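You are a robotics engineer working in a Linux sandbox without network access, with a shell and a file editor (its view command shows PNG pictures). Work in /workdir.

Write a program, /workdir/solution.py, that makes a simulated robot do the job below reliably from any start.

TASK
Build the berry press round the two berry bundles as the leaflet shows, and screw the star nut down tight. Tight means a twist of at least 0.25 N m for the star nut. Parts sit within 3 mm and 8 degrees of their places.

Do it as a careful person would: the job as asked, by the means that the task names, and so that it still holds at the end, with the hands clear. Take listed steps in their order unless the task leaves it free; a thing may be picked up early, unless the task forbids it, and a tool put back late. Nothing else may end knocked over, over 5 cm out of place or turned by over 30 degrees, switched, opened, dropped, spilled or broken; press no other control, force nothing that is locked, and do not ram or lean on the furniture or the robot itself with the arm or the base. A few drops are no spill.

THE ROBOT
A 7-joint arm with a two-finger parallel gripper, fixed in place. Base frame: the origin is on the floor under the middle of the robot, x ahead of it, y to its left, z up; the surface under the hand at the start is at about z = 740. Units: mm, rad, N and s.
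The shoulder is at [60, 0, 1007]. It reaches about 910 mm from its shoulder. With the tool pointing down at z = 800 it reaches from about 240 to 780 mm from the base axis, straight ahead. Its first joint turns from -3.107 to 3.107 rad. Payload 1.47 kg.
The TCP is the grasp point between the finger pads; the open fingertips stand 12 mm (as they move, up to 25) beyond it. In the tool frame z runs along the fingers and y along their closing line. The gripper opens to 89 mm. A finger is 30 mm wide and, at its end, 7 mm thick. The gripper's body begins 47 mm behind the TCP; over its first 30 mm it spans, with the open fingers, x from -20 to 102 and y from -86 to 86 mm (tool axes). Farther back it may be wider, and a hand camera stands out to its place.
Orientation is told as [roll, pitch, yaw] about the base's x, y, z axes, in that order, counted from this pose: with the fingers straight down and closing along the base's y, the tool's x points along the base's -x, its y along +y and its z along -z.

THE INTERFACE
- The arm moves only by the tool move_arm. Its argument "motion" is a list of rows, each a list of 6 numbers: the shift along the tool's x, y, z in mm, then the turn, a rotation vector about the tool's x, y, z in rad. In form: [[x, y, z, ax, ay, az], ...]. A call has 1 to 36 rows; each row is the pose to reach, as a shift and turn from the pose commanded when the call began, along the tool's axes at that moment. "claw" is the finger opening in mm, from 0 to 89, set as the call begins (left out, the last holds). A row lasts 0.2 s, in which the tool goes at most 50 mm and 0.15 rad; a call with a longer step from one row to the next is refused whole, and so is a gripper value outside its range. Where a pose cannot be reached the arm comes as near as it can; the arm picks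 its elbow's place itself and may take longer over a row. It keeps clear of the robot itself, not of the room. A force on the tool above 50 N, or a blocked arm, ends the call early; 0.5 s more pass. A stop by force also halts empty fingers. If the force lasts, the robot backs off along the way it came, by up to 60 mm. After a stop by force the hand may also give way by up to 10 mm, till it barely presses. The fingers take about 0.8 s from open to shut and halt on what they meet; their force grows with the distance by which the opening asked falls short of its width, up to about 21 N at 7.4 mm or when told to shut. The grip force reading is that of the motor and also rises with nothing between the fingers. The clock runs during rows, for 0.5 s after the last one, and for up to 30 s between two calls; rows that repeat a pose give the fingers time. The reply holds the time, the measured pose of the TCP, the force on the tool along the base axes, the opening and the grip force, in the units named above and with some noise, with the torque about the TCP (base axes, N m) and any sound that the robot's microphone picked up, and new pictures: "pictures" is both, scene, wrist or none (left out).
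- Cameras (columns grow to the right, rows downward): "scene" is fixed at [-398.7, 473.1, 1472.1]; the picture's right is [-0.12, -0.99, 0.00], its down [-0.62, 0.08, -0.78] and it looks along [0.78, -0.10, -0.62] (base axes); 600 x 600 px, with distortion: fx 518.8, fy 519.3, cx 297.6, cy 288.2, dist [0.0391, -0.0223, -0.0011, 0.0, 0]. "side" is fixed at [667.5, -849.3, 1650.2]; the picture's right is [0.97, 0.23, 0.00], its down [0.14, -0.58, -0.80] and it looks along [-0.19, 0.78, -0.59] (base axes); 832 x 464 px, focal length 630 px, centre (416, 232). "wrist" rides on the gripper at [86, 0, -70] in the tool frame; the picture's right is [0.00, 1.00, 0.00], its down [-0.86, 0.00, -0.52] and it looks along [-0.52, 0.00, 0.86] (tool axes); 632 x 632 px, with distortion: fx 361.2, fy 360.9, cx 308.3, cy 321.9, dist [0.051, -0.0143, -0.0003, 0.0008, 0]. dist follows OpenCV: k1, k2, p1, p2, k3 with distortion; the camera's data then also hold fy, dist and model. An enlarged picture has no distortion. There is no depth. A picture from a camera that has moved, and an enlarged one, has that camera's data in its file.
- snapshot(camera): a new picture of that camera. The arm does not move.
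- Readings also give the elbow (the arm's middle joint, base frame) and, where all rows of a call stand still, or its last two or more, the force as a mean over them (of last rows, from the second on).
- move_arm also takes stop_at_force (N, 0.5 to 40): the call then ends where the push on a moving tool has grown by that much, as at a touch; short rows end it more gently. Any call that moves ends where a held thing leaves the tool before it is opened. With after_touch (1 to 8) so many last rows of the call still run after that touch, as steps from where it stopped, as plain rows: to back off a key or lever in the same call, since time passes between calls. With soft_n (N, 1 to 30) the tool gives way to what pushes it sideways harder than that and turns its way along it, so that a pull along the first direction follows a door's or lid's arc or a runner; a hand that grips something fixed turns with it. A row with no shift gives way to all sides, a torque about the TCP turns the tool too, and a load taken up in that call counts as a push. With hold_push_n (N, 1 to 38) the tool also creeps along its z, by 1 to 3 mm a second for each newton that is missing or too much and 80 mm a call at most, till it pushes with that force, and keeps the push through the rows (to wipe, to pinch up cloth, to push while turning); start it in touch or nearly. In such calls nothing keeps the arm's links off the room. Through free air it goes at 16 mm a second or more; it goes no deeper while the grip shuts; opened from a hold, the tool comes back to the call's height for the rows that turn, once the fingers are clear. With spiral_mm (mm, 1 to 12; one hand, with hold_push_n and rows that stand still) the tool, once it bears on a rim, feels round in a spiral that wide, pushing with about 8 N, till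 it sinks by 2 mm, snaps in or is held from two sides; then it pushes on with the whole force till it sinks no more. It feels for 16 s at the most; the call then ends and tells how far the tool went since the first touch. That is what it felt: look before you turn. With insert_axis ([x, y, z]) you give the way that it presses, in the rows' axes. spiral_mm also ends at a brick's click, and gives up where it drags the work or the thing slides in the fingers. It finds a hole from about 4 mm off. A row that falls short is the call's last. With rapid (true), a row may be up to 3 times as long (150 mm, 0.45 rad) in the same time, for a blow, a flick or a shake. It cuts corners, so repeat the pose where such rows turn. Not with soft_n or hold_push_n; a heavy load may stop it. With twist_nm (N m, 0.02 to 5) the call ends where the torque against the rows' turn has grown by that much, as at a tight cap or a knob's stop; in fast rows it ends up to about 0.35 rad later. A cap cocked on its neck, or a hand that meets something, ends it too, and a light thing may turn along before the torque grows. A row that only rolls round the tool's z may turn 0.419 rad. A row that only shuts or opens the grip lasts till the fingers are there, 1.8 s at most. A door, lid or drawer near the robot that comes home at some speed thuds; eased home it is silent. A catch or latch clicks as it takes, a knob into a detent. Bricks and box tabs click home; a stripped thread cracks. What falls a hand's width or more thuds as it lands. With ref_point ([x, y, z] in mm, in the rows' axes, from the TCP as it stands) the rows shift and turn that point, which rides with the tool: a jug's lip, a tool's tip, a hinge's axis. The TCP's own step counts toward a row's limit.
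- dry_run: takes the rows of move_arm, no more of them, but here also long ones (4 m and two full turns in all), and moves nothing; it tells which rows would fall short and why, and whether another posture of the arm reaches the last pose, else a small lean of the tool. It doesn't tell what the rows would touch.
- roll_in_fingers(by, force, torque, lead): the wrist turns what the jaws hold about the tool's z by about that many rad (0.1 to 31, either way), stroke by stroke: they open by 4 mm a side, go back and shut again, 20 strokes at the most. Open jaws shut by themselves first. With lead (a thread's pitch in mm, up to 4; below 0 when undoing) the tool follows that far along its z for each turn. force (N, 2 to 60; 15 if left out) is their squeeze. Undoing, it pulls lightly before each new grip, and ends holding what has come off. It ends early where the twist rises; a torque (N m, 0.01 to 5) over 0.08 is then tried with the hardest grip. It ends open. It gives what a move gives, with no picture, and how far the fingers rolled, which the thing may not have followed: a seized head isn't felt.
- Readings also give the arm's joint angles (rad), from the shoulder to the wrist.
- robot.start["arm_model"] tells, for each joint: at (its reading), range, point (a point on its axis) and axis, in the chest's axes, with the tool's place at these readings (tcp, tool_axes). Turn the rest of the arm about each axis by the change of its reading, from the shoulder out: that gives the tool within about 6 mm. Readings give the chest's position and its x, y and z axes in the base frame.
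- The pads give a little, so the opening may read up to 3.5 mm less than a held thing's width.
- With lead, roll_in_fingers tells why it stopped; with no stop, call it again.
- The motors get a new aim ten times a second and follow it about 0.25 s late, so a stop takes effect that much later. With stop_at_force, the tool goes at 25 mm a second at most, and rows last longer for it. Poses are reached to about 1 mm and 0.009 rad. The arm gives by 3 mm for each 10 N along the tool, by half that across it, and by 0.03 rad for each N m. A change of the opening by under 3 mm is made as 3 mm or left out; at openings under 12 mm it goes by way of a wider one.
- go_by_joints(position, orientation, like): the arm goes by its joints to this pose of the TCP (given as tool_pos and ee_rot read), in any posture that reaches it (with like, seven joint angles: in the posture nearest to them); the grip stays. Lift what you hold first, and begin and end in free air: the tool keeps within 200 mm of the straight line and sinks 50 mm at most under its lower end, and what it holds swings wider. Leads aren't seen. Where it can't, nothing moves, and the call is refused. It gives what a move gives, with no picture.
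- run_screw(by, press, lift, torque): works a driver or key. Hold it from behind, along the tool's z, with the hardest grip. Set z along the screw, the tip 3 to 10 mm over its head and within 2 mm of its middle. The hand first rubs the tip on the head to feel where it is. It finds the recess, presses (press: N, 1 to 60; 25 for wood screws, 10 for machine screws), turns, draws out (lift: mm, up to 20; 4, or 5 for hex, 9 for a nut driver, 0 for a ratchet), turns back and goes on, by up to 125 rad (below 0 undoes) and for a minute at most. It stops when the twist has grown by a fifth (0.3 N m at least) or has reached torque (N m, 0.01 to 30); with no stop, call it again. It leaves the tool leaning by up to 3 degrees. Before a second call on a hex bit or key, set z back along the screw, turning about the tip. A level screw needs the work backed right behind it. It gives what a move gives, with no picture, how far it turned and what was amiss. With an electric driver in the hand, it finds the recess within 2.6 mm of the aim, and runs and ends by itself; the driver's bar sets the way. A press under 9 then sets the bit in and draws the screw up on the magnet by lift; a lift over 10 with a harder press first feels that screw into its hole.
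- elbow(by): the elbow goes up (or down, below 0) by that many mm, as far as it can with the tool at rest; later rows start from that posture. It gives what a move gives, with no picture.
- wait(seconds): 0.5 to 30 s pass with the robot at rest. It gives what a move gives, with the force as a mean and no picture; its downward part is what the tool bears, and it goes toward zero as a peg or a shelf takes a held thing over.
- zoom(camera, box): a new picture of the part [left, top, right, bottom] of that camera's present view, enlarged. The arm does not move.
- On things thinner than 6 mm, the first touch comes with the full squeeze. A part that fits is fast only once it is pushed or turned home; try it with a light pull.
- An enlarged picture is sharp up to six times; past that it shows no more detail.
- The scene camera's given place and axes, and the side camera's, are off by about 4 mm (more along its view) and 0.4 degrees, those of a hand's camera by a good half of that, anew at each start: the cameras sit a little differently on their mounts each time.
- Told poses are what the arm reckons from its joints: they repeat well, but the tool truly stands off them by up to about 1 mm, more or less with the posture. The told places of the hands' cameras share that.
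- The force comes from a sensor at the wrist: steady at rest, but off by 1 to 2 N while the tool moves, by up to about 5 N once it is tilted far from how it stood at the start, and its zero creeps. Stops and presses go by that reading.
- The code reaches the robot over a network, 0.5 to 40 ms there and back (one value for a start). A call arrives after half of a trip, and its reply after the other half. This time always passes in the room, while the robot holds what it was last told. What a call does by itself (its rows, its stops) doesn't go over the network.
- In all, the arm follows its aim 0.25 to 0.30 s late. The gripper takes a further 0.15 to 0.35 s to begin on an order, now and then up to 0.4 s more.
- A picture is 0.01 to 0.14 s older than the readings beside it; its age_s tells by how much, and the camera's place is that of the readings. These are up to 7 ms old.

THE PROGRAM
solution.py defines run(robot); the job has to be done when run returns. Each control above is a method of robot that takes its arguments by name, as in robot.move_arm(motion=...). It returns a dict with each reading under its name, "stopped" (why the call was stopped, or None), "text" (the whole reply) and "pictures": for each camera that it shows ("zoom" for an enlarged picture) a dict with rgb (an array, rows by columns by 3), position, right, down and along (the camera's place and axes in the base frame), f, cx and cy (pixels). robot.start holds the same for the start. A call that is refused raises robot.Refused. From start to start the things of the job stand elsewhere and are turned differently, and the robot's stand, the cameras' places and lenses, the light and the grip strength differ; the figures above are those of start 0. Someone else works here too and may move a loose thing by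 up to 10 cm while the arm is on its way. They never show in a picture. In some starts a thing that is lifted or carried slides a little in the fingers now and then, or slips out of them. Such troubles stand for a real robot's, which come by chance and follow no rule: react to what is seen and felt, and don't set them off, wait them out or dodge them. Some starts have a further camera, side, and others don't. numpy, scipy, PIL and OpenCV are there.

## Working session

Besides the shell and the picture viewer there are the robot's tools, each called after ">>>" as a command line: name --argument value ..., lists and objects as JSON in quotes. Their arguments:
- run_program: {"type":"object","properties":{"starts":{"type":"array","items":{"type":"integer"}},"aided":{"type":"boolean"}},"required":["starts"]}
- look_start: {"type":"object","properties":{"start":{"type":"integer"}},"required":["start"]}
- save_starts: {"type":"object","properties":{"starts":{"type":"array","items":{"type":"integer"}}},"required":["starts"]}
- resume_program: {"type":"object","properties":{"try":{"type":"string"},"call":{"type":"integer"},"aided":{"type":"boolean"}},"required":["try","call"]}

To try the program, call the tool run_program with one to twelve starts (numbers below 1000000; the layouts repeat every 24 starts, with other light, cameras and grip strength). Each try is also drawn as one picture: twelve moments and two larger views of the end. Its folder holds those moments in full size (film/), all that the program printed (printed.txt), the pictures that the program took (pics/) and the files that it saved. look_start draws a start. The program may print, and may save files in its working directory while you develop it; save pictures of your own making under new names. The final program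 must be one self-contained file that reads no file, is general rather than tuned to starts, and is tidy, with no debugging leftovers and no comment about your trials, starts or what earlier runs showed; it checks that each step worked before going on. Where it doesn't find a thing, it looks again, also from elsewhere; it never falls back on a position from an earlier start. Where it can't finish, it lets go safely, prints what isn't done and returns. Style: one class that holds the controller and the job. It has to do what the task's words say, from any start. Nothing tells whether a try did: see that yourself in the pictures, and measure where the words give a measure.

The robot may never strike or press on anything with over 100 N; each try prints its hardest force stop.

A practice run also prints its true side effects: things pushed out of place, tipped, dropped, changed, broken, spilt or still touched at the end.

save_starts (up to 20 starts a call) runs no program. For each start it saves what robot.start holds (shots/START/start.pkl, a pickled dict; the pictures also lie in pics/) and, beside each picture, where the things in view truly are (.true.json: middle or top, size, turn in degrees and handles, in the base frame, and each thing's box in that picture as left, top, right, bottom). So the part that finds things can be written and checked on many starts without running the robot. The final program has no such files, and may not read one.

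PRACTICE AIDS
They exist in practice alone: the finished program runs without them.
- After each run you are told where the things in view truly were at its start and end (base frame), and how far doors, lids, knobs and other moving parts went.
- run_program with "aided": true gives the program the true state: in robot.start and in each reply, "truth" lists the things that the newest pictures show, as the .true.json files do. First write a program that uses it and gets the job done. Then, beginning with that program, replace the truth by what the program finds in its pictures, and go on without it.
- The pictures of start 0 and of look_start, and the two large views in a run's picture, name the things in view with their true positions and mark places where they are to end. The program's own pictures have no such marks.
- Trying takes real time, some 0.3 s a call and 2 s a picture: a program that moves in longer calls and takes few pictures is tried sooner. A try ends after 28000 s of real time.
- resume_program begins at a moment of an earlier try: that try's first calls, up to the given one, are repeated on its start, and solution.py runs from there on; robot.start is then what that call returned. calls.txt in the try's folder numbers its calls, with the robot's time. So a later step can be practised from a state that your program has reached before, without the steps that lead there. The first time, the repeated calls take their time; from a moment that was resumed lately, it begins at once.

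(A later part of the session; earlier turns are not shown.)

```bash
cd /workdir; cat src/b_vis.py | head -420
```

```text
# ---------------------------------------------------------------- pictures

def project(view, points):
    local = apply(inv(view.camera), points)
    return view.focal * local[..., :2] / np.maximum(local[..., 2:], 1.0) + view.centre


def on_level(view, pixels, z):
    """Where the rays through these pixels meet the level z."""
    flat = (np.asarray(pixels, float) - view.centre) / view.focal
    rays = np.concatenate([flat, np.ones_like(flat[..., :1])], -1) @ view.camera[:3, :3].T
    return view.camera[:3, 3] + rays * (z - view.camera[2, 3]) / np.minimum(rays[..., 2:], -1e-3)


def sampled(image, pixels, border=cv2.BORDER_CONSTANT):
    pixels = pixels.astype(np.float32)
    return cv2.remap(image, pixels[..., 0], pixels[..., 1], cv2.INTER_LINEAR, borderMode=border)


def facing(faces, eye):
    return faces[((eye - faces[:, 0]) * faces[:, 3]).sum(1) > 0]


def filled(triangles, shape):
    mask = np.zeros(shape, np.uint8)
    for triangle in np.round(np.clip(triangles, -2e4, 2e4) * 8).astype(np.int32):
        cv2.fillConvexPoly(mask, triangle, 1, cv2.LINE_8, 3)
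    return mask


def silhouette(view, faces):
    faces = facing(faces, view.camera[:3, 3])[:, :3]
    ahead = (apply(inv(view.camera), faces)[..., 2] > 1).all(1)
    return filled(project(view, faces[ahead]), view.tone.shape[:2])


def hidden(eye, points, faces):
    """Which of the points lie behind a face."""
    faces = facing(faces, eye)
    a, b, c = (faces[:, k] - eye for k in range(3))
    rays = points - eye
    within = (np.cross(a, b) @ rays.T < 0) & (np.cross(b, c) @ rays.T < 0) & (np.cross(c, a) @ rays.T < 0)
    face, point = np.nonzero(within)
    share = (a[face] * faces[face, 3]).sum(1) / (rays[point] * faces[face, 3]).sum(1)
    result = np.zeros(len(points), bool)
    result[point[(1 - share) * norm(rays[point], axis=1) > 0.4]] = True
    return result


def visible_edges(mesh, eye, blockers, gap=2.0):
    """Points on the outline and the creases that the eye sees, with their directions."""
    a, b, left, right = (mesh.edges[:, k] for k in range(4))
    sees_left, sees_right = ((eye - a) * left).sum(1) > 0, ((eye - a) * right).sum(1) > 0
    shown = np.nonzero((sees_left != sees_right) | (sees_left & mesh.creases))[0]
    counts = np.maximum(1, np.round(norm(b - a, axis=1)[shown] / gap)).astype(int)
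    edge = np.repeat(shown, counts)
    share = (np.arange(len(edge)) - np.repeat(np.cumsum(counts) - counts, counts) + 0.5) / np.repeat(counts, counts)
    points = a[edge] + (b - a)[edge] * share[:, None]
    free = ~hidden(eye, points, np.concatenate([mesh.faces, blockers]))
    return points[free], unit(b - a)[edge][free]


def match_edges(view, mesh, blockers, reach):
    """Pairs the mesh's edges with the picture's: points, directions across, gaps, weights and tolerances."""
    eye = view.camera[:3, 3]
    points, along = visible_edges(mesh, eye, blockers)
    pixels = project(view, points)
    inside = ((pixels > 4) & (pixels < np.array(view.tone.shape[1::-1]) - 5)).all(1)
    points, along, pixels = points[inside], along[inside], pixels[inside]
    if not len(points):
        return points, along, np.zeros(0), np.zeros(0), np.zeros(0)
    across = unit(np.cross(along, points - eye))
    tangent = unit(project(view, points + 0.1 * along) - pixels)
    normal = tangent @ [[0, 1], [-1, 0]]
    scale = ((project(view, points + 0.1 * across) - pixels) * normal).sum(1) / 0.1
    width = np.maximum(reach * np.abs(scale), 1.0)[:, None]
    span = int(3 * np.median(width)) + 4
    steps = np.arange(-span, span + 1)
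    line = pixels[:, None] + steps[None, :, None] * normal[:, None]
    tone = sum(sampled(view.tone, line + side * tangent[:, None], cv2.BORDER_REPLICATE) for side in (-2, 0, 2)) / 3
    slope = norm(tone[:, 2:] - tone[:, :-2], axis=2) / 2
    crest = (slope[:, 1:-1] >= slope[:, :-2]) & (slope[:, 1:-1] > slope[:, 2:])
    merit = crest * np.minimum(slope[:, 1:-1], 0.15) ** 0.7 * np.exp(-0.5 * (steps[2:-2] / width) ** 2)
    row, best = np.arange(len(points)), merit.argmax(1)
    before, peak, after = (slope[row, best + k] for k in range(3))
    vertex = 0.5 * (before - after) / np.minimum(before - 2 * peak + after, -1e-9)
    offset = steps[2:-2][best] + np.clip(vertex, -0.5, 0.5)
    weight = np.clip((peak - 0.008) / 0.03, 0, 1) * (merit[row, best] > 0)
    return points, across, offset / scale, weight, np.maximum(0.5, 1.2 / np.abs(scale))


def fit(views, mesh, pose, spread, blockers, frame=None, reaches=(2, 1.2, 0.7, 0.4, 0.3)):
    """Moves a mesh onto the edges in the views, within a spread of shifts and turns in the given frame."""
    frame = pose if frame is None else frame
    spread = np.array(spread, float) + 1e-7
    state = np.zeros(6)
    for reach in reaches:
        pivot = frame @ twist(state * spread)
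        shape = moved(mesh, pivot @ inv(frame) @ pose)
        found = [match_edges(view, shape, np.concatenate([view.hand, blockers]), reach) for view in views]
        points, across, gaps, weights, limits = (np.concatenate(items) for items in zip(*found))
        rows = np.c_[across @ frame[:3, :3], np.cross(points - pivot[:3, 3], across) @ frame[:3, :3]] * spread
        change = np.zeros(6)
        for _ in range(8):
            trust = 4 * weights / (1 + ((rows @ change - gaps) / (reach * limits)) ** 2)
            change = np.linalg.solve((rows.T * trust) @ rows + np.eye(6), (rows.T * trust) @ gaps - state)
        state += change
    hits = np.split(weights * (np.abs(rows @ change - gaps) < limits), np.cumsum([len(item[0]) for item in found])[:-1])
    shares = [share.sum() / (len(share) + 5) for share in hits]
    return Record(pose=frame @ twist(state * spread) @ inv(frame) @ pose, quality=np.mean(shares), latest=shares[-1])


def align(view, mesh, poses, blockers, shifts):
    """Of these poses, each tried at these shifts, the one whose edges lie best on the picture's."""
    slope = np.abs(cv2.Sobel(view.tone, -1, 1, 0)) + np.abs(cv2.Sobel(view.tone, -1, 0, 1))
    slope = cv2.GaussianBlur(np.minimum(norm(slope, axis=2) / 8, 0.05), (0, 0), 1.5)
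    points, _ = visible_edges(moved(mesh, poses[0]), view.camera[:3, 3], np.concatenate([view.hand, blockers]))
    points = apply(inv(poses[0]), points[::len(points) // 400 + 1])
    if not len(points):
        return poses[0]
    merit = np.array([sampled(slope, project(view, apply(pose, points) + shifts[:, None])).mean(1) for pose in poses])
    best, shift = np.unravel_index(merit.argmax(), merit.shape)
    return shifted(poses[best], shifts[shift])


def lattice(axes, *spans, step=0.8):
    """Shifts along the given axes (columns), up to a span to either side."""
    return np.array(list(product(*(np.arange(-span, span + 0.01, step) for span in spans)))) @ axes.T


# Shades of each colour from lit to dark, as log red/green, log blue/green and log green over the table's.
SHADES = {
    'table': [(0, 0, 0.2), (0, 0, -0.35)],
    'paper': [(-0.025, 0.095, 0.35), (-0.02, 0.09, -0.2)],
    'purple': [(0.40, 0.37, -0.4), (0.50, 0.30, -1.2), (0.40, 0.20, -1.5), (0.22, 0.14, -0.8)],
    'brown': [(0.12, 0.09, -0.35), (0.22, -0.02, -0.5), (0.31, -0.12, -0.9), (0.37, -0.20, -1.3), (0.24, -0.12, -1.4)],
    'tan': [(0.15, -0.14, 0.05), (0.17, -0.17, -0.4), (0.23, -0.30, -0.85)],
    'red': [(0.12, 0.18, -0.2), (0.40, 0.16, -0.6), (0.70, 0.11, -1.05), (1.0, 0.03, -1.5), (1.5, -0.05, -2.5)],
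    'black': [(0, 0.12, -0.9), (0.01, 0.02, -0.75), (0.03, -0.02, -1.8)],
    'grey': [(-0.095, 0.19, 0.3), (-0.09, 0.17, -0.2), (-0.035, 0.05, -0.6)],
}


def tint_of(rgb):
    red, green, blue = cv2.split(np.log(cv2.GaussianBlur(rgb.astype(np.float32), (0, 0), 1.0) + 6))
    return np.dstack([red - green, blue - green, green])


def likeness(tint, colours):
    """From -1 to 1: how much more the tints look like one of these colours than like any other."""
    scale = np.array([0.035, 0.035, 0.25], np.float32)
    own, other = np.full(tint.shape[:-1], 99.0, np.float32), np.full(tint.shape[:-1], 5.0, np.float32)
    for colour, shades in SHADES.items():
        shades = np.array(shades, np.float32) / scale
        nearest = own if colour in colours else other
        for first, run in zip(shades, np.diff(shades, axis=0)):
            offset = tint / scale - first
            offset -= np.clip(offset @ run / (run @ run), 0, 1)[..., None] * run
            np.minimum(nearest, norm(offset, axis=-1) + (0 if colour in (*colours, 'table') else 1.5), out=nearest)
    return np.clip((other - own) / 1.5, -1, 1)


def level_grid(centre, half, step):
    """A square of points on the level of its centre; columns run along x and rows along y."""
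    line = np.arange(-round(half / step), round(half / step) + 1) * step
    x, y = np.meshgrid(line, line)
    return np.dstack([x, y, 0 * x]) + centre


def evidence(view, grid, colours):
    """The likeness on a grid; zero where the view has nothing to tell."""
    pixels = project(view, grid)
    return likeness(sampled(view.tint, pixels), colours) * sampled(view.open, pixels)


def outline_search(views, mesh, colours, poses, radius, step):
    """Slides the outlines of a mesh over the views; the poses share one place. Gives score and best pose."""
    corners = [apply(pose, mesh.faces[:, :3]) for pose in poses]
    centre = (corners[0].min((0, 1)) + corners[0].max((0, 1))) / 2
    reach = round(radius / step)
    scores = np.zeros((len(poses), 2 * reach + 1, 2 * reach + 1), np.float32)
    rim = np.ones((2 * round(4 / step) + 1,) * 2, np.uint8)
    for view in views:
        eye = view.camera[:3, 3]
        cast = [(eye + (c - eye) * (eye[2] - centre[2]) / np.maximum(eye[2] - c[..., 2:], 20) - centre)[..., :2] / step
                for c in corners]
        half = min(int(np.abs(cast).max()) + len(rim), 250)
        seen = evidence(view, level_grid(centre, (half + reach) * step, step), colours)
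        if not seen.any():
            continue
        for score, triangles in zip(scores, cast):
            inside = filled(triangles + half, (2 * half + 1,) * 2)
            around = cv2.dilate(inside, rim) - inside
            score += cv2.matchTemplate(seen, inside / np.float32(inside.sum() + 1), cv2.TM_CCORR)
            score -= cv2.matchTemplate(np.maximum(seen, 0), around / np.float32(around.sum() + 1), cv2.TM_CCORR)
    best, row, column = np.unravel_index(scores.argmax(), scores.shape)
    return scores.max(), shifted(poses[best], [(column - reach) * step, (row - reach) * step, 0])


def tumble_search(views, votes, points, spot):
    """Poses, in any attitude above a spot, at which the points fall on high votes in all the views; the best first."""
    random = np.random.default_rng(0)
    centre = (points.min(0) + points.max(0)) / 2
    points = random.choice(points, 120) - centre

    def scores(turns, places):
        placed = points @ turns.as_matrix().transpose(0, 2, 1) + places[:, None]
        seen = np.array([sampled(vote, project(view, placed)) for view, vote in zip(views, votes)])
        return (seen.min(0) + seen.mean(0)).mean(1) - np.maximum(spot[2] - placed[..., 2].min(1), 0) / 10

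    turns = Rotation.from_quat(random.normal(size=(8000, 4)))
    places = spot + random.uniform([-50, -50, 5], [50, 50, 80], (8000, 3))
    best = np.argsort(-scores(turns, places))[:50]
    for size in 12 * 0.75 ** np.arange(10):
        steps = random.normal(0, size, (5000, 6)) * (np.arange(5000) % 100 > 0)[:, None]
        turns = Rotation.from_rotvec(steps[:, 3:] / 35) * turns[np.repeat(best, 100)]
        places = places[np.repeat(best, 100)] + steps[:, :3]
        score = scores(turns, places)
        best = score.reshape(50, 100).argmax(1) + 100 * np.arange(50)
    return [twist(np.r_[places[k], turns[k].as_rotvec()]) @ at(*-centre) for k in best[np.argsort(-score[best])]]
```

```bash
cd /workdir; sed -n 1,430p src/c_job.py
```

```text
# ---------------------------------------------------------------- the parts and their places

TABLE_Z = 740.0
REACH = 910.0
FLOOR = 22.0
SPINDLE_TOP = 168.0
BLOCK_TOP = 156.0
THREAD_PITCH = 2.0
TIGHT = 0.25
PLAY = 10.0
LEVERS = np.array([700, 700, 500, 600, 300, 300, 300])
LEANS = [0, 10, -10, 16, -16, 22, -22, 30, -30, 38, -38, 46, -46, 55, -55]
CALIBRATION_VIEWS = [(np.pi, 20, 320, 0.45), (-1.6, 150, 290, 0), (-0.3, 120, 310, 0), (1.4, 150, 290, 0)]
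POINTS = {kind: surface_points(mesh, 12 if kind == 'leaflet' else 3) for kind, mesh in MESHES.items()}
RACK_SLOTS = [at(44 * k, 0, 8) for k in range(-2, 3)]
NO_FACES = np.zeros((0, 4, 3))
QUARTER = np.pi / 2
UPRIGHT, OVERTURNED = at(), rolled(np.pi)


def evenly(count):
    return [at(yaw=k * 2 * np.pi / count) for k in range(count)]


def grips(anchors, width, depths, leans=LEANS, offsets=(0,), cost=0.0):
    """Tool poses in a part's frame: closing along an anchor's y, the finger tips a depth beyond it."""
    return [Record(tool=anchor @ FINGERS_DOWN @ pitched(np.radians(lean)) @ at(offset, 0, depth - finger_tip(width)),
                   width=width, cost=cost + abs(lean) / 20 + (max(depths) - depth) / 6 + abs(offset) / 8)
            for anchor, depth, lean, offset in product(anchors, depths, leans, offsets)]


def side_grips(anchors, width, side):
    """Slanting grips that stop short of a side, so that a part lying on that side can be stood up."""
    return [Record(tool=anchor @ at(sign * (side - 2.5)) @ FINGERS_DOWN @ pitched(-sign * np.radians(lean))
                   @ at(sign * 16, 0, -finger_tip(width)), width=width, cost=3 + abs(lean - 45) / 20)
            for anchor, sign, lean in product(anchors, (1, -1), (35, 45, 55, 65))]


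def bar_grips(anchors, width, thickness, depths, offsets=(0,)):
    """Grips on a bar's top end, across its width (along y) and across its thickness (along x)."""
    result = []
    for yaw, across, other in ((0, width, thickness), (np.pi / 2, thickness, width)):
        tops = [anchor @ at(yaw=yaw) for anchor in anchors]
        result += grips(tops, across, depths, offsets=offsets)
        result += side_grips([top @ at(z=-depth) for top in tops for depth in depths[::2]], across, other / 2)
    return result


def waist_grips(waist, width, thickness, cost=5):
    """Grips across a bar that lies on one of its long sides, at a point on its axis."""
    result = []
    for turn, height, across in zip(evenly(4), (thickness, width) * 2, (width, thickness) * 2):
        anchor = waist @ turn @ pitched(QUARTER) @ at(z=height / 2)
        for lean in (0, 16, 30):
            depth = min(height - 2.5 - 16 * np.sin(np.radians(lean)), 0.5 * height + 6)
            depths = [depth, 8] if depth > 12 and height < 25 else [depth]
            result += grips([anchor @ half for half in evenly(2)], across, depths, {lean, -lean}, cost=cost)
    return result


def level_grips(bundle_pose):
    """Grips, level with the table, on a bundle that lies on its side, however it has rolled."""
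    yaw = np.arctan2(bundle_pose[2, 1], bundle_pose[2, 0])
    if abs(bundle_pose[2, 2]) > 0.5 or abs(np.sin(yaw)) > 0.6:
        return []
    outline = apply(at(yaw=-yaw), POINTS['bundle'])[:, :2]
    waist, (thickness, width) = at(0, 0, 36, yaw) @ at(*(outline.min(0) + outline.max(0)) / 2), np.ptp(outline, axis=0)
    ends = [waist @ flip @ at(z=10) @ half for flip in (UPRIGHT, OVERTURNED) for half in evenly(2)]
    sides = [waist @ pitched(QUARTER) @ at(0, 0, thickness / 2, QUARTER) @ half for half in evenly(2)]
    return (side_grips(ends, width, thickness / 2) + waist_grips(waist, width, thickness)
            + grips(sides, 72, (20, 14, 8), cost=6))


def tumbled_nut_grips():
    """Grips on a nut that stands on two lobes, and slanting ones that stand it so or lay it flat."""
    rim = at(z=9) @ rolled(-QUARTER) @ at(yaw=QUARTER)
    return (side_grips([rim @ at(z=4.5) @ half for half in evenly(2)], 47.8, 9)
            + grips([rim @ at(z=21.5) @ half for half in evenly(2)], 47.8, [27], LEANS[:7], (0, 7, -7), cost=3)
            + grips([rim @ at(0, 0, 21.5, QUARTER) @ half for half in evenly(2)], 18, (18, 12), cost=3)
            + grips([OVERTURNED], 43, (14, 11), LEANS[:9], cost=3))


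def lug_grips():
    """Grips on a hoop's lugs; the more of the lug they cover, the less the hoop droops."""
    lugs = [at(80, 0, 14) @ turn for turn in evenly(2)]
    return (grips(lugs, 16, [12.3], [0]) + grips(lugs, 16, [11.3], [4, -4], cost=1.5)
            + grips(lugs, 16, [10], [8, -8], cost=3))


def wall_grips(edge, inner, depths):
    """Grips across a hoop's wall, where the inner pad bears with its two edges; each lean has its depth."""
    inner = np.sqrt(inner ** 2 - 15 ** 2)
    walls = [edge @ at(yaw=np.radians(angle)) @ at(0, (63.5 + inner) / 2) @ turn
             for angle in range(-48, 49, 16) for turn in evenly(2)]
    return [grip for lean, depth in depths.items() for grip in grips(walls, 63.5 - inner, [depth], {lean, -lean})]


def block_grips():
    """Grips on the block from above, and slanting ones from end to end that turn it off its side."""
    slanting = [grip for side in (1, -1)
                for grip in grips([at(0, 14 * side, 22, QUARTER)], 70, [11], [45 * side], cost=2)]
    return bar_grips([at(z=22)], 28, 70, (17, 13, 9)) + slanting


# For each kind, in the leaflet's order:
#   colours  what it is found by
#   turns    the turns about its axis that leave it the same; flips: whether it is the same upside down
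#   places   where it belongs, in the base's frame
#   looks    the heights above its place at which it is measured and lined up
#   drops    how far it may be left to sink by itself
#   grips    the grips that put it in; spare: those that serve only to take it to a freer spot
#   lies     the ways in which it can be put on the table; the top hoop, put on its edge, tips over upright
KINDS = {
    'bundle': Record(
        colours=['purple'], turns=evenly(1), flips=True,
        places=[at(yaw=side * QUARTER) @ at(23.5, 0, FLOOR) for side in (1, -1)], looks=(155, 30), drops=(0.5,),
        grips=bar_grips([at(z=72) @ turn for turn in evenly(2)], 56, 28.6, (26, 20)) + waist_grips(at(z=36), 56, 28.6),
        spare=[], lies=[UPRIGHT, pitched(QUARTER), pitched(-QUARTER)]),
    'stave': Record(
        colours=['brown'], turns=evenly(2), flips=True,
        places=[turn @ at(yaw=np.pi / 10) @ at(52, 0, FLOOR) for turn in evenly(10)],
        looks=(110, 26), drops=(0.5, 4, 7),
        grips=bar_grips([at(z=100)], 24, 12, (22, 18, 14), (0, 3, -3)) + waist_grips(at(z=50), 24, 12),
        spare=waist_grips(at(z=75), 24, 12, 6) + waist_grips(at(z=100), 24, 12, 7),
        lies=[UPRIGHT, pitched(QUARTER), rolled(QUARTER)]),
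    'black hoop': Record(
        colours=['black'], turns=evenly(2), flips=True,
        places=[at(0, 0, 40, QUARTER)], looks=(145, 90), drops=(0.5,),
        grips=lug_grips(), spare=wall_grips(at(z=14), 60.5, {0: 11, 16: 7, 30: 3.5, 42: 1}), lies=[UPRIGHT]),
    'top hoop': Record(
        colours=['grey'], turns=evenly(2), flips=False,
        places=[at(0, 0, FLOOR + 86, QUARTER)], looks=(77, 22), drops=(8.1,),
        grips=wall_grips(at(z=17), 50, {0: 10}),
        spare=(wall_grips(at(z=17), 50, {16: 10.5, 30: 7, 42: 4.5})
               + wall_grips(OVERTURNED, 60.5, {0: 11, 30: 3.5, 52: -1})),
        lies=[UPRIGHT, OVERTURNED, pitched(1.3), pitched(-1.3)]),
    'plate': Record(
        colours=['tan'], turns=evenly(12), flips=False,
        places=[at(z=FLOOR + 72)], looks=(84,), drops=(0.5,),
        grips=grips([at(z=40)], 34, (20, 15)), spare=[], lies=[UPRIGHT, OVERTURNED]),
    'block': Record(
        colours=['brown'], turns=evenly(2), flips=True,
        places=[at(0, 0, FLOOR + 112, QUARTER)], looks=(44,), drops=(0.5,),
        grips=block_grips(),
        spare=(waist_grips(at(z=11) @ pitched(QUARTER), 28, 22)
               + grips([at(35, 0, 11) @ pitched(QUARTER)], 28, [18], cost=4)),
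        lies=[UPRIGHT, rolled(QUARTER), pitched(-QUARTER)]),
    'nut': Record(
        colours=['red'], turns=evenly(6), flips=False,
        places=[at(z=SPINDLE_TOP)], looks=(10,), drops=(0.0,),
        grips=grips([at(z=18)], 43, (14, 11, 7), [0]),
        spare=(grips([at(z=18)], 43, (14, 11, 7), LEANS[1:])
               + grips([at(0, 0, 18, np.pi / 6)], 47.8, (14, 11, 7), cost=1.5) + tumbled_nut_grips()),
        lies=[UPRIGHT, OVERTURNED, rolled(QUARTER)]),
}

# Where a part that hangs or leans somewhere can be pinched from any side: (width, anchors that close along their y).
PINCHES = {
    'bundle': [(56, [at(z=36), at(z=60)]), (28.6, [at(0, 0, 60, QUARTER)])],
    'stave': [(24, [at(z=50), at(z=88)]), (12, [at(0, 0, 50, QUARTER), at(0, 0, 88, QUARTER)])],
    'black hoop': [(4.9, [at(yaw=0.4 * k) @ at(0, 61, 7) for k in range(-2, 3)]), (16, [at(76, 0, 7)])],
    'top hoop': [(15.8, [at(yaw=0.4 * k) @ at(0, 55.6, 15) for k in range(-2, 3)]), (16, [at(76, 0, 7)])],
    'plate': [(34, [at(z=30)]), (14, [at(32, 0, 7) @ rolled(QUARTER)])],
    'block': [(70, [at(0, 0, 11, QUARTER)]), (28, [at(z=11), at(26, 0, 11)]), (22, [at(26, 0, 11) @ rolled(QUARTER)])],
    'nut': [(43, [at(z=9)]), (47.8, [at(0, 0, 9, np.pi / 6)]), (18, [at(12, 0, 9) @ rolled(QUARTER)])],
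}


def pinch_grips(kind):
    sides = [pitched(k * np.pi / 12) @ half for k in range(24) for half in evenly(2)]
    return [grip for width, anchors in PINCHES[kind]
            for grip in grips([anchor @ side for anchor in anchors for side in sides], width, (8, 2), [0], cost=8)]


def alike(kind):
    """The motions that leave a part of this kind looking the same."""
    flip = at(z=POINTS[kind][:, 2].max()) @ OVERTURNED
    return KINDS[kind].turns + [flip @ turn for turn in KINDS[kind].turns if KINDS[kind].flips]


def middle(kind, pose):
    return apply(pose, UP * POINTS[kind][:, 2].max() / 2)


def grounded(kind, pose):
    """The pose, raised as far as the part would reach into the table."""
    return shifted(pose, UP * max(0, TABLE_Z - apply(pose, POINTS[kind])[:, 2].min()))


def spun(mesh, pose, yaw):
    """A pose turned about the upright through the mesh's middle."""
    pivot = at(*apply(pose, UP * mesh.faces[:, :3, 2].max() / 2))
    return pivot @ at(yaw=yaw) @ inv(pivot) @ pose


def nearest_lies(kind, pose):
    """The ways to put a part on the table, the nearest to this pose first; its present way, if askew, last."""
    def nearness(lie):
        return max(lie[2, :3] @ (pose @ turn)[2, :3] for turn in alike(kind))

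    lies = sorted(KINDS[kind].lies, key=nearness, reverse=True)
    return lies + ([pose] if 0.9 < nearness(lies[0]) < 0.999 else [])


def resting(kind, lie, spot):
    """The pose of a part that lies in this way on the table, its middle over a spot."""
    points = apply(lie, POINTS[kind])
    return shifted(lie, np.r_[spot[:2] - (points.min(0) + points.max(0))[:2] / 2, TABLE_Z - points[:, 2].min()])


def pose_of(way):
    """Where a way or a stop leaves its part."""
    return way.support.pose @ way.place if way.support else way.place


def points_of(thing):
    return apply(thing.pose, POINTS[thing.kind])


def faces_of(things):
    return np.concatenate([NO_FACES] + [moved(MESHES[thing.kind], thing.pose).faces for thing in things])


def box_gap(boxes, points):
    """The least distance between points and boxes, up to 20 mm."""
    low, high = boxes[:, 0::2], boxes[:, 1::2]
    points = points[((points > low.min(0) - 20) & (points < high.max(0) + 20)).all(1)][:, None]
    return np.sqrt((np.maximum(0, np.maximum(low - points, points - high)) ** 2).sum(2).min(initial=400))


def box_corners(boxes):
    return np.concatenate([boxes[:, list(picks)] for picks in product((0, 1), (2, 3), (4, 5))])


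class PressBuilder:
    """The controller of arm, hand and camera, and the job."""

    def __init__(self, robot):
        self.robot = robot
        self.note(robot.start)
        model = robot.start['arm_model']
        chest = np.array(robot.start['chest position'], float)
        self.joint_zero, self.joint_range = np.array(model['at']), np.array(model['range'])
        self.joint_points, self.joint_axes = model['point'] + chest, unit(np.array(model['axis'], float))
        self.model_tool = at(*(model['tcp'] + chest))
        self.model_tool[:3, :3] = Rotation.from_matrix(np.array(model['tool_axes']).T).as_matrix()
        self.shoulder = self.joint_points[0]
        self.mount = np.eye(4)
        self.table_tint = np.zeros(3, np.float32)
        self.table_outline = None
        self.lens = self.view_of(robot.start['pictures']['wrist'])
        self.camera_in_tool = inv(self.tool) @ self.lens.camera
        self.things = []
        self.base = None
        self.held = None
        self.in_hand = np.eye(4)
        self.grip_width = 0.0

    # ------------------------------------------------------------ arm

    def note(self, reply):
        self.reading = reply
        self.opening = float(reply['opening'])
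        self.tool = at(*reply['tool_pos'])
        self.tool[:3, :3] = Rotation.from_euler('xyz', reply['ee_rot']).as_matrix() @ FINGERS_DOWN[:3, :3]
        return not reply['stopped']

    def forward(self, joints):
        """The tool's pose at these joint angles, with the joints' axes and points."""
        pose, axes, points = np.eye(4), [], []
        turns = Rotation.from_rotvec(self.joint_axes * (joints - self.joint_zero)[:, None]).as_matrix()
        for turn, axis, point in zip(turns, self.joint_axes, self.joint_points):
            axes.append(pose[:3, :3] @ axis)
            points.append(pose[:3, :3] @ point + pose[:3, 3])
            pose[:3, 3] += pose[:3, :3] @ (point - turn @ point)
            pose[:3, :3] = pose[:3, :3] @ turn
        return pose @ self.model_tool, np.array(axes), np.array(points)

    def posture(self, tool):
        """Joint angles for a tool pose with the elbow up and every joint short of its stops, or None."""
        wrist = apply(tool, [0, 0, -247]) - self.shoulder
        if norm(wrist) > 725:
            return None
        bearing, yaw = np.arctan2(wrist[1], wrist[0]), np.arctan2(-tool[0, 1], tool[1, 1])
        joints = np.array([bearing, 0.3, 0, 1.6, 0, 1.3, wrapped(bearing - yaw + np.pi)])
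        free = [0, 1, 3, 4, 5, 6]
        for _ in range(30):
            pose, axes, points = self.forward(joints)
            error = np.r_[(tool - pose)[:3, 3], 300 * Rotation.from_matrix(tool[:3, :3] @ pose[:3, :3].T).as_rotvec()]
            if np.abs(error).max() < 0.3:
                joints[6] = wrapped(joints[6])
                inside = (joints > self.joint_range[:, 0] + 0.12) & (joints < self.joint_range[:, 1] - 0.12)
                return joints if inside.all() and joints[3] < 2.72 and abs(joints[4]) < 1.9 else None
            jacobian = np.vstack([np.cross(axes, pose[:3, 3] - points).T, 300 * axes.T])[:, free]
            change = np.linalg.solve(jacobian.T @ jacobian + 100 * np.eye(6), jacobian.T @ error)
            joints[free] += change * min(1, 0.4 / np.abs(change).max())
        return None

    def reach(self, *tools):
        """The joint angles at the first of these poses, if the arm can go through them all in one posture."""
        postures = []
        for tool in tools:
            postures.append(self.posture(tool))
            if postures[-1] is None or np.abs(postures[-1] - postures[0]).max() > 1.2:
                return None
        return postures[0]

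    def move(self, goal, step=20.0, rest=0, **options):
        """Moves the tool straight to a pose, by a step a row; False if something stopped it."""
        while True:
            way = untwist(inv(self.tool) @ goal)
            count = int(max(norm(way[:3]) / step, norm(way[3:]) / 0.1)) + 1
            rows = [(way * k / count).tolist() for k in range(1, min(count, 36 - rest) + 1)]
            free = self.note(self.robot.move_arm(motion=rows + rows[-1:] * rest, **options))
            left = norm((goal - self.tool)[:3, 3])
            if not free or len(rows) == count or left > norm(way[:3]) - step:
                return free

    def set_fingers(self, opening):
        opening = float(min(opening, 89))
        for _ in range(2):
            if abs(opening - self.opening) < 2.5:
                return
            self.note(self.robot.move_arm(motion=[[0.0] * 6], claw=opening))
            if opening == 0:
                return

    def glide(self, joints):
        """Leads the tool, row by row, along the way that it takes when the joints turn evenly to these angles."""
        start = np.array(self.reading['joint angles'])
        count = int(np.abs(joints - start) @ LEVERS / 30) + 1
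        shares = (1 - np.cos(np.linspace(0, np.pi, int(1.6 * count) + 3)[1:])) / 2
        poses = [self.forward(start + (joints - start) * share)[0] for share in shares]
        for first in range(0, len(poses), 24):
            leg = poses[first:first + 24]
            rows = [untwist(inv(self.tool) @ pose).tolist() for pose in leg]
            if not self.note(self.robot.move_arm(motion=rows)) or norm((leg[-1] - self.tool)[:3, 3]) > 12:
                return False
        return True

    def swing(self, joints):
        """Turns the joints evenly to these angles; a hoop, which is held far from its middle, is carried gently."""
        start = np.array(self.reading['joint angles'])
        path = np.array([self.forward(start + (joints - start) * share)[0][:3, 3] for share in np.linspace(0, 1, 9)])
        line = np.linspace(path[0], path[-1], 9)
        gently = self.held and 'hoop' in self.held.kind
        if gently or norm(path - line, axis=1).max() > 170 or path[:, 2].min() < line[:, 2].min() - 35:
            return self.glide(joints)
        goal = self.forward(joints)[0]
        angles = Rotation.from_matrix((goal @ FINGERS_DOWN)[:3, :3]).as_euler('xyz')
        try:
            return self.note(self.robot.go_by_joints(position=goal[:3, 3].tolist(), orientation=angles.tolist(),
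                                                     like=joints.tolist()))
        except self.robot.Refused:
            return self.glide(joints)

    def obstacles(self, without=None):
        return np.concatenate([np.zeros((0, 3))] + [points_of(thing) for thing in self.others(without)])

    def clearance(self, tool, boxes, points):
        return min(box_gap(boxes, apply(inv(tool), points)), apply(tool, box_corners(boxes))[:, 2].min() - TABLE_Z)

    def route(self, goal):
        """Poses by which the arm, turning its joints evenly, gets to the goal without touching anything."""
        points = self.obstacles(self.held)
        boxes, tree = hand_boxes(self.opening), cKDTree(points)

        def room(joints):
            tool, _, arm = self.forward(joints)
            gaps = [self.clearance(tool, boxes, points), norm(points[::8] - arm[5], axis=1).min(initial=999) - 65]
            if self.held:
                load = apply(tool @ self.in_hand, POINTS[self.held.kind])
                gaps += [tree.query(load, distance_upper_bound=20)[0].min(), load[:, 2].min() - TABLE_Z]
            return min(gaps)

        def raised(tool, z):
            inward = unit((self.shoulder - tool[:3, 3]) * [1, 1, 0])
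            for pull in (0, 25, 60, 110):
                pose = shifted(tool, UP * (z - tool[2, 3]) + pull * inward)
                if self.posture(pose) is not None:
                    return [pose]
            return []

        def clear(first, last):
            count = int(np.abs(last - first) @ LEVERS / 25) + 2
            ends = [(0.7 * room(end), self.forward(end)[0][:3, 3]) for end in (first, last)]
            for joints in np.linspace(first, last, count + 1)[1:-1]:
                spot = self.forward(joints)[0][:3, 3]
                if room(joints) < min(15, *(gap + 0.06 * norm(spot - end) for gap, end in ends)):
                    return False
            return True

        if self.posture(goal) is None:
            return None
        for z in (0, 900, 950, 1000, 1050, 1100, 1160):
            poses = [pose for end in (self.tool, goal) if z > end[2, 3] + 15 for pose in raised(end, z)] + [goal]
            joints = [np.array(self.reading['joint angles'])] + [self.posture(pose) for pose in poses]
            if all(room(via) >= 15 for via in joints[1:-1]) and all(clear(*leg) for leg in zip(joints, joints[1:])):
                return poses
        return None

    def travel(self, goal):
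        poses = self.route(goal)
        return poses is not None and all(self.swing(self.posture(pose)) for pose in poses)

    # ------------------------------------------------------------ camera

    def view_of(self, picture):
        camera = at(*picture['position'])
        camera[:3, :3] = Rotation.from_matrix(np.array([picture[k] for k in ('right', 'down', 'along')]).T).as_matrix()
        rgb = picture['rgb']
        return Record(camera=camera @ self.mount, focal=picture['f'], centre=np.array([picture['cx'], picture['cy']]),
                      tone=cv2.GaussianBlur(np.log(rgb.astype(np.float32) + 20), (0, 0), 0.8),
                      tint=tint_of(rgb) - self.table_tint, hand=NO_FACES, open=np.ones(rgb.shape[:2], np.float32))

    def look(self, points=None, margin=12):
        """A picture from the hand camera, once the arm has come to rest, enlarged round the given points."""
        self.note(self.robot.wait(seconds=0.5))
        size = np.array(self.lens.tone.shape[1::-1])
        low, side = np.zeros(2), size.min()
        if points is not None:
            self.lens.camera = self.tool @ self.camera_in_tool @ self.mount
            pixels = np.clip(project(self.lens, points), 0, size)
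            side = np.clip(np.ptp(pixels, axis=0).max() + 2 * margin, 140, side)
            low = np.clip((pixels.min(0) + pixels.max(0) - side) / 2, 0, size - side)
        reply = self.robot.zoom(camera='wrist', box=[int(v) for v in (*low, *(low + side))])
        view = self.view_of(reply['pictures']['zoom'])
        view.hand = moved(solid(*[box(*b) for b in hand_boxes(self.opening)[:15]]), self.tool).faces
```

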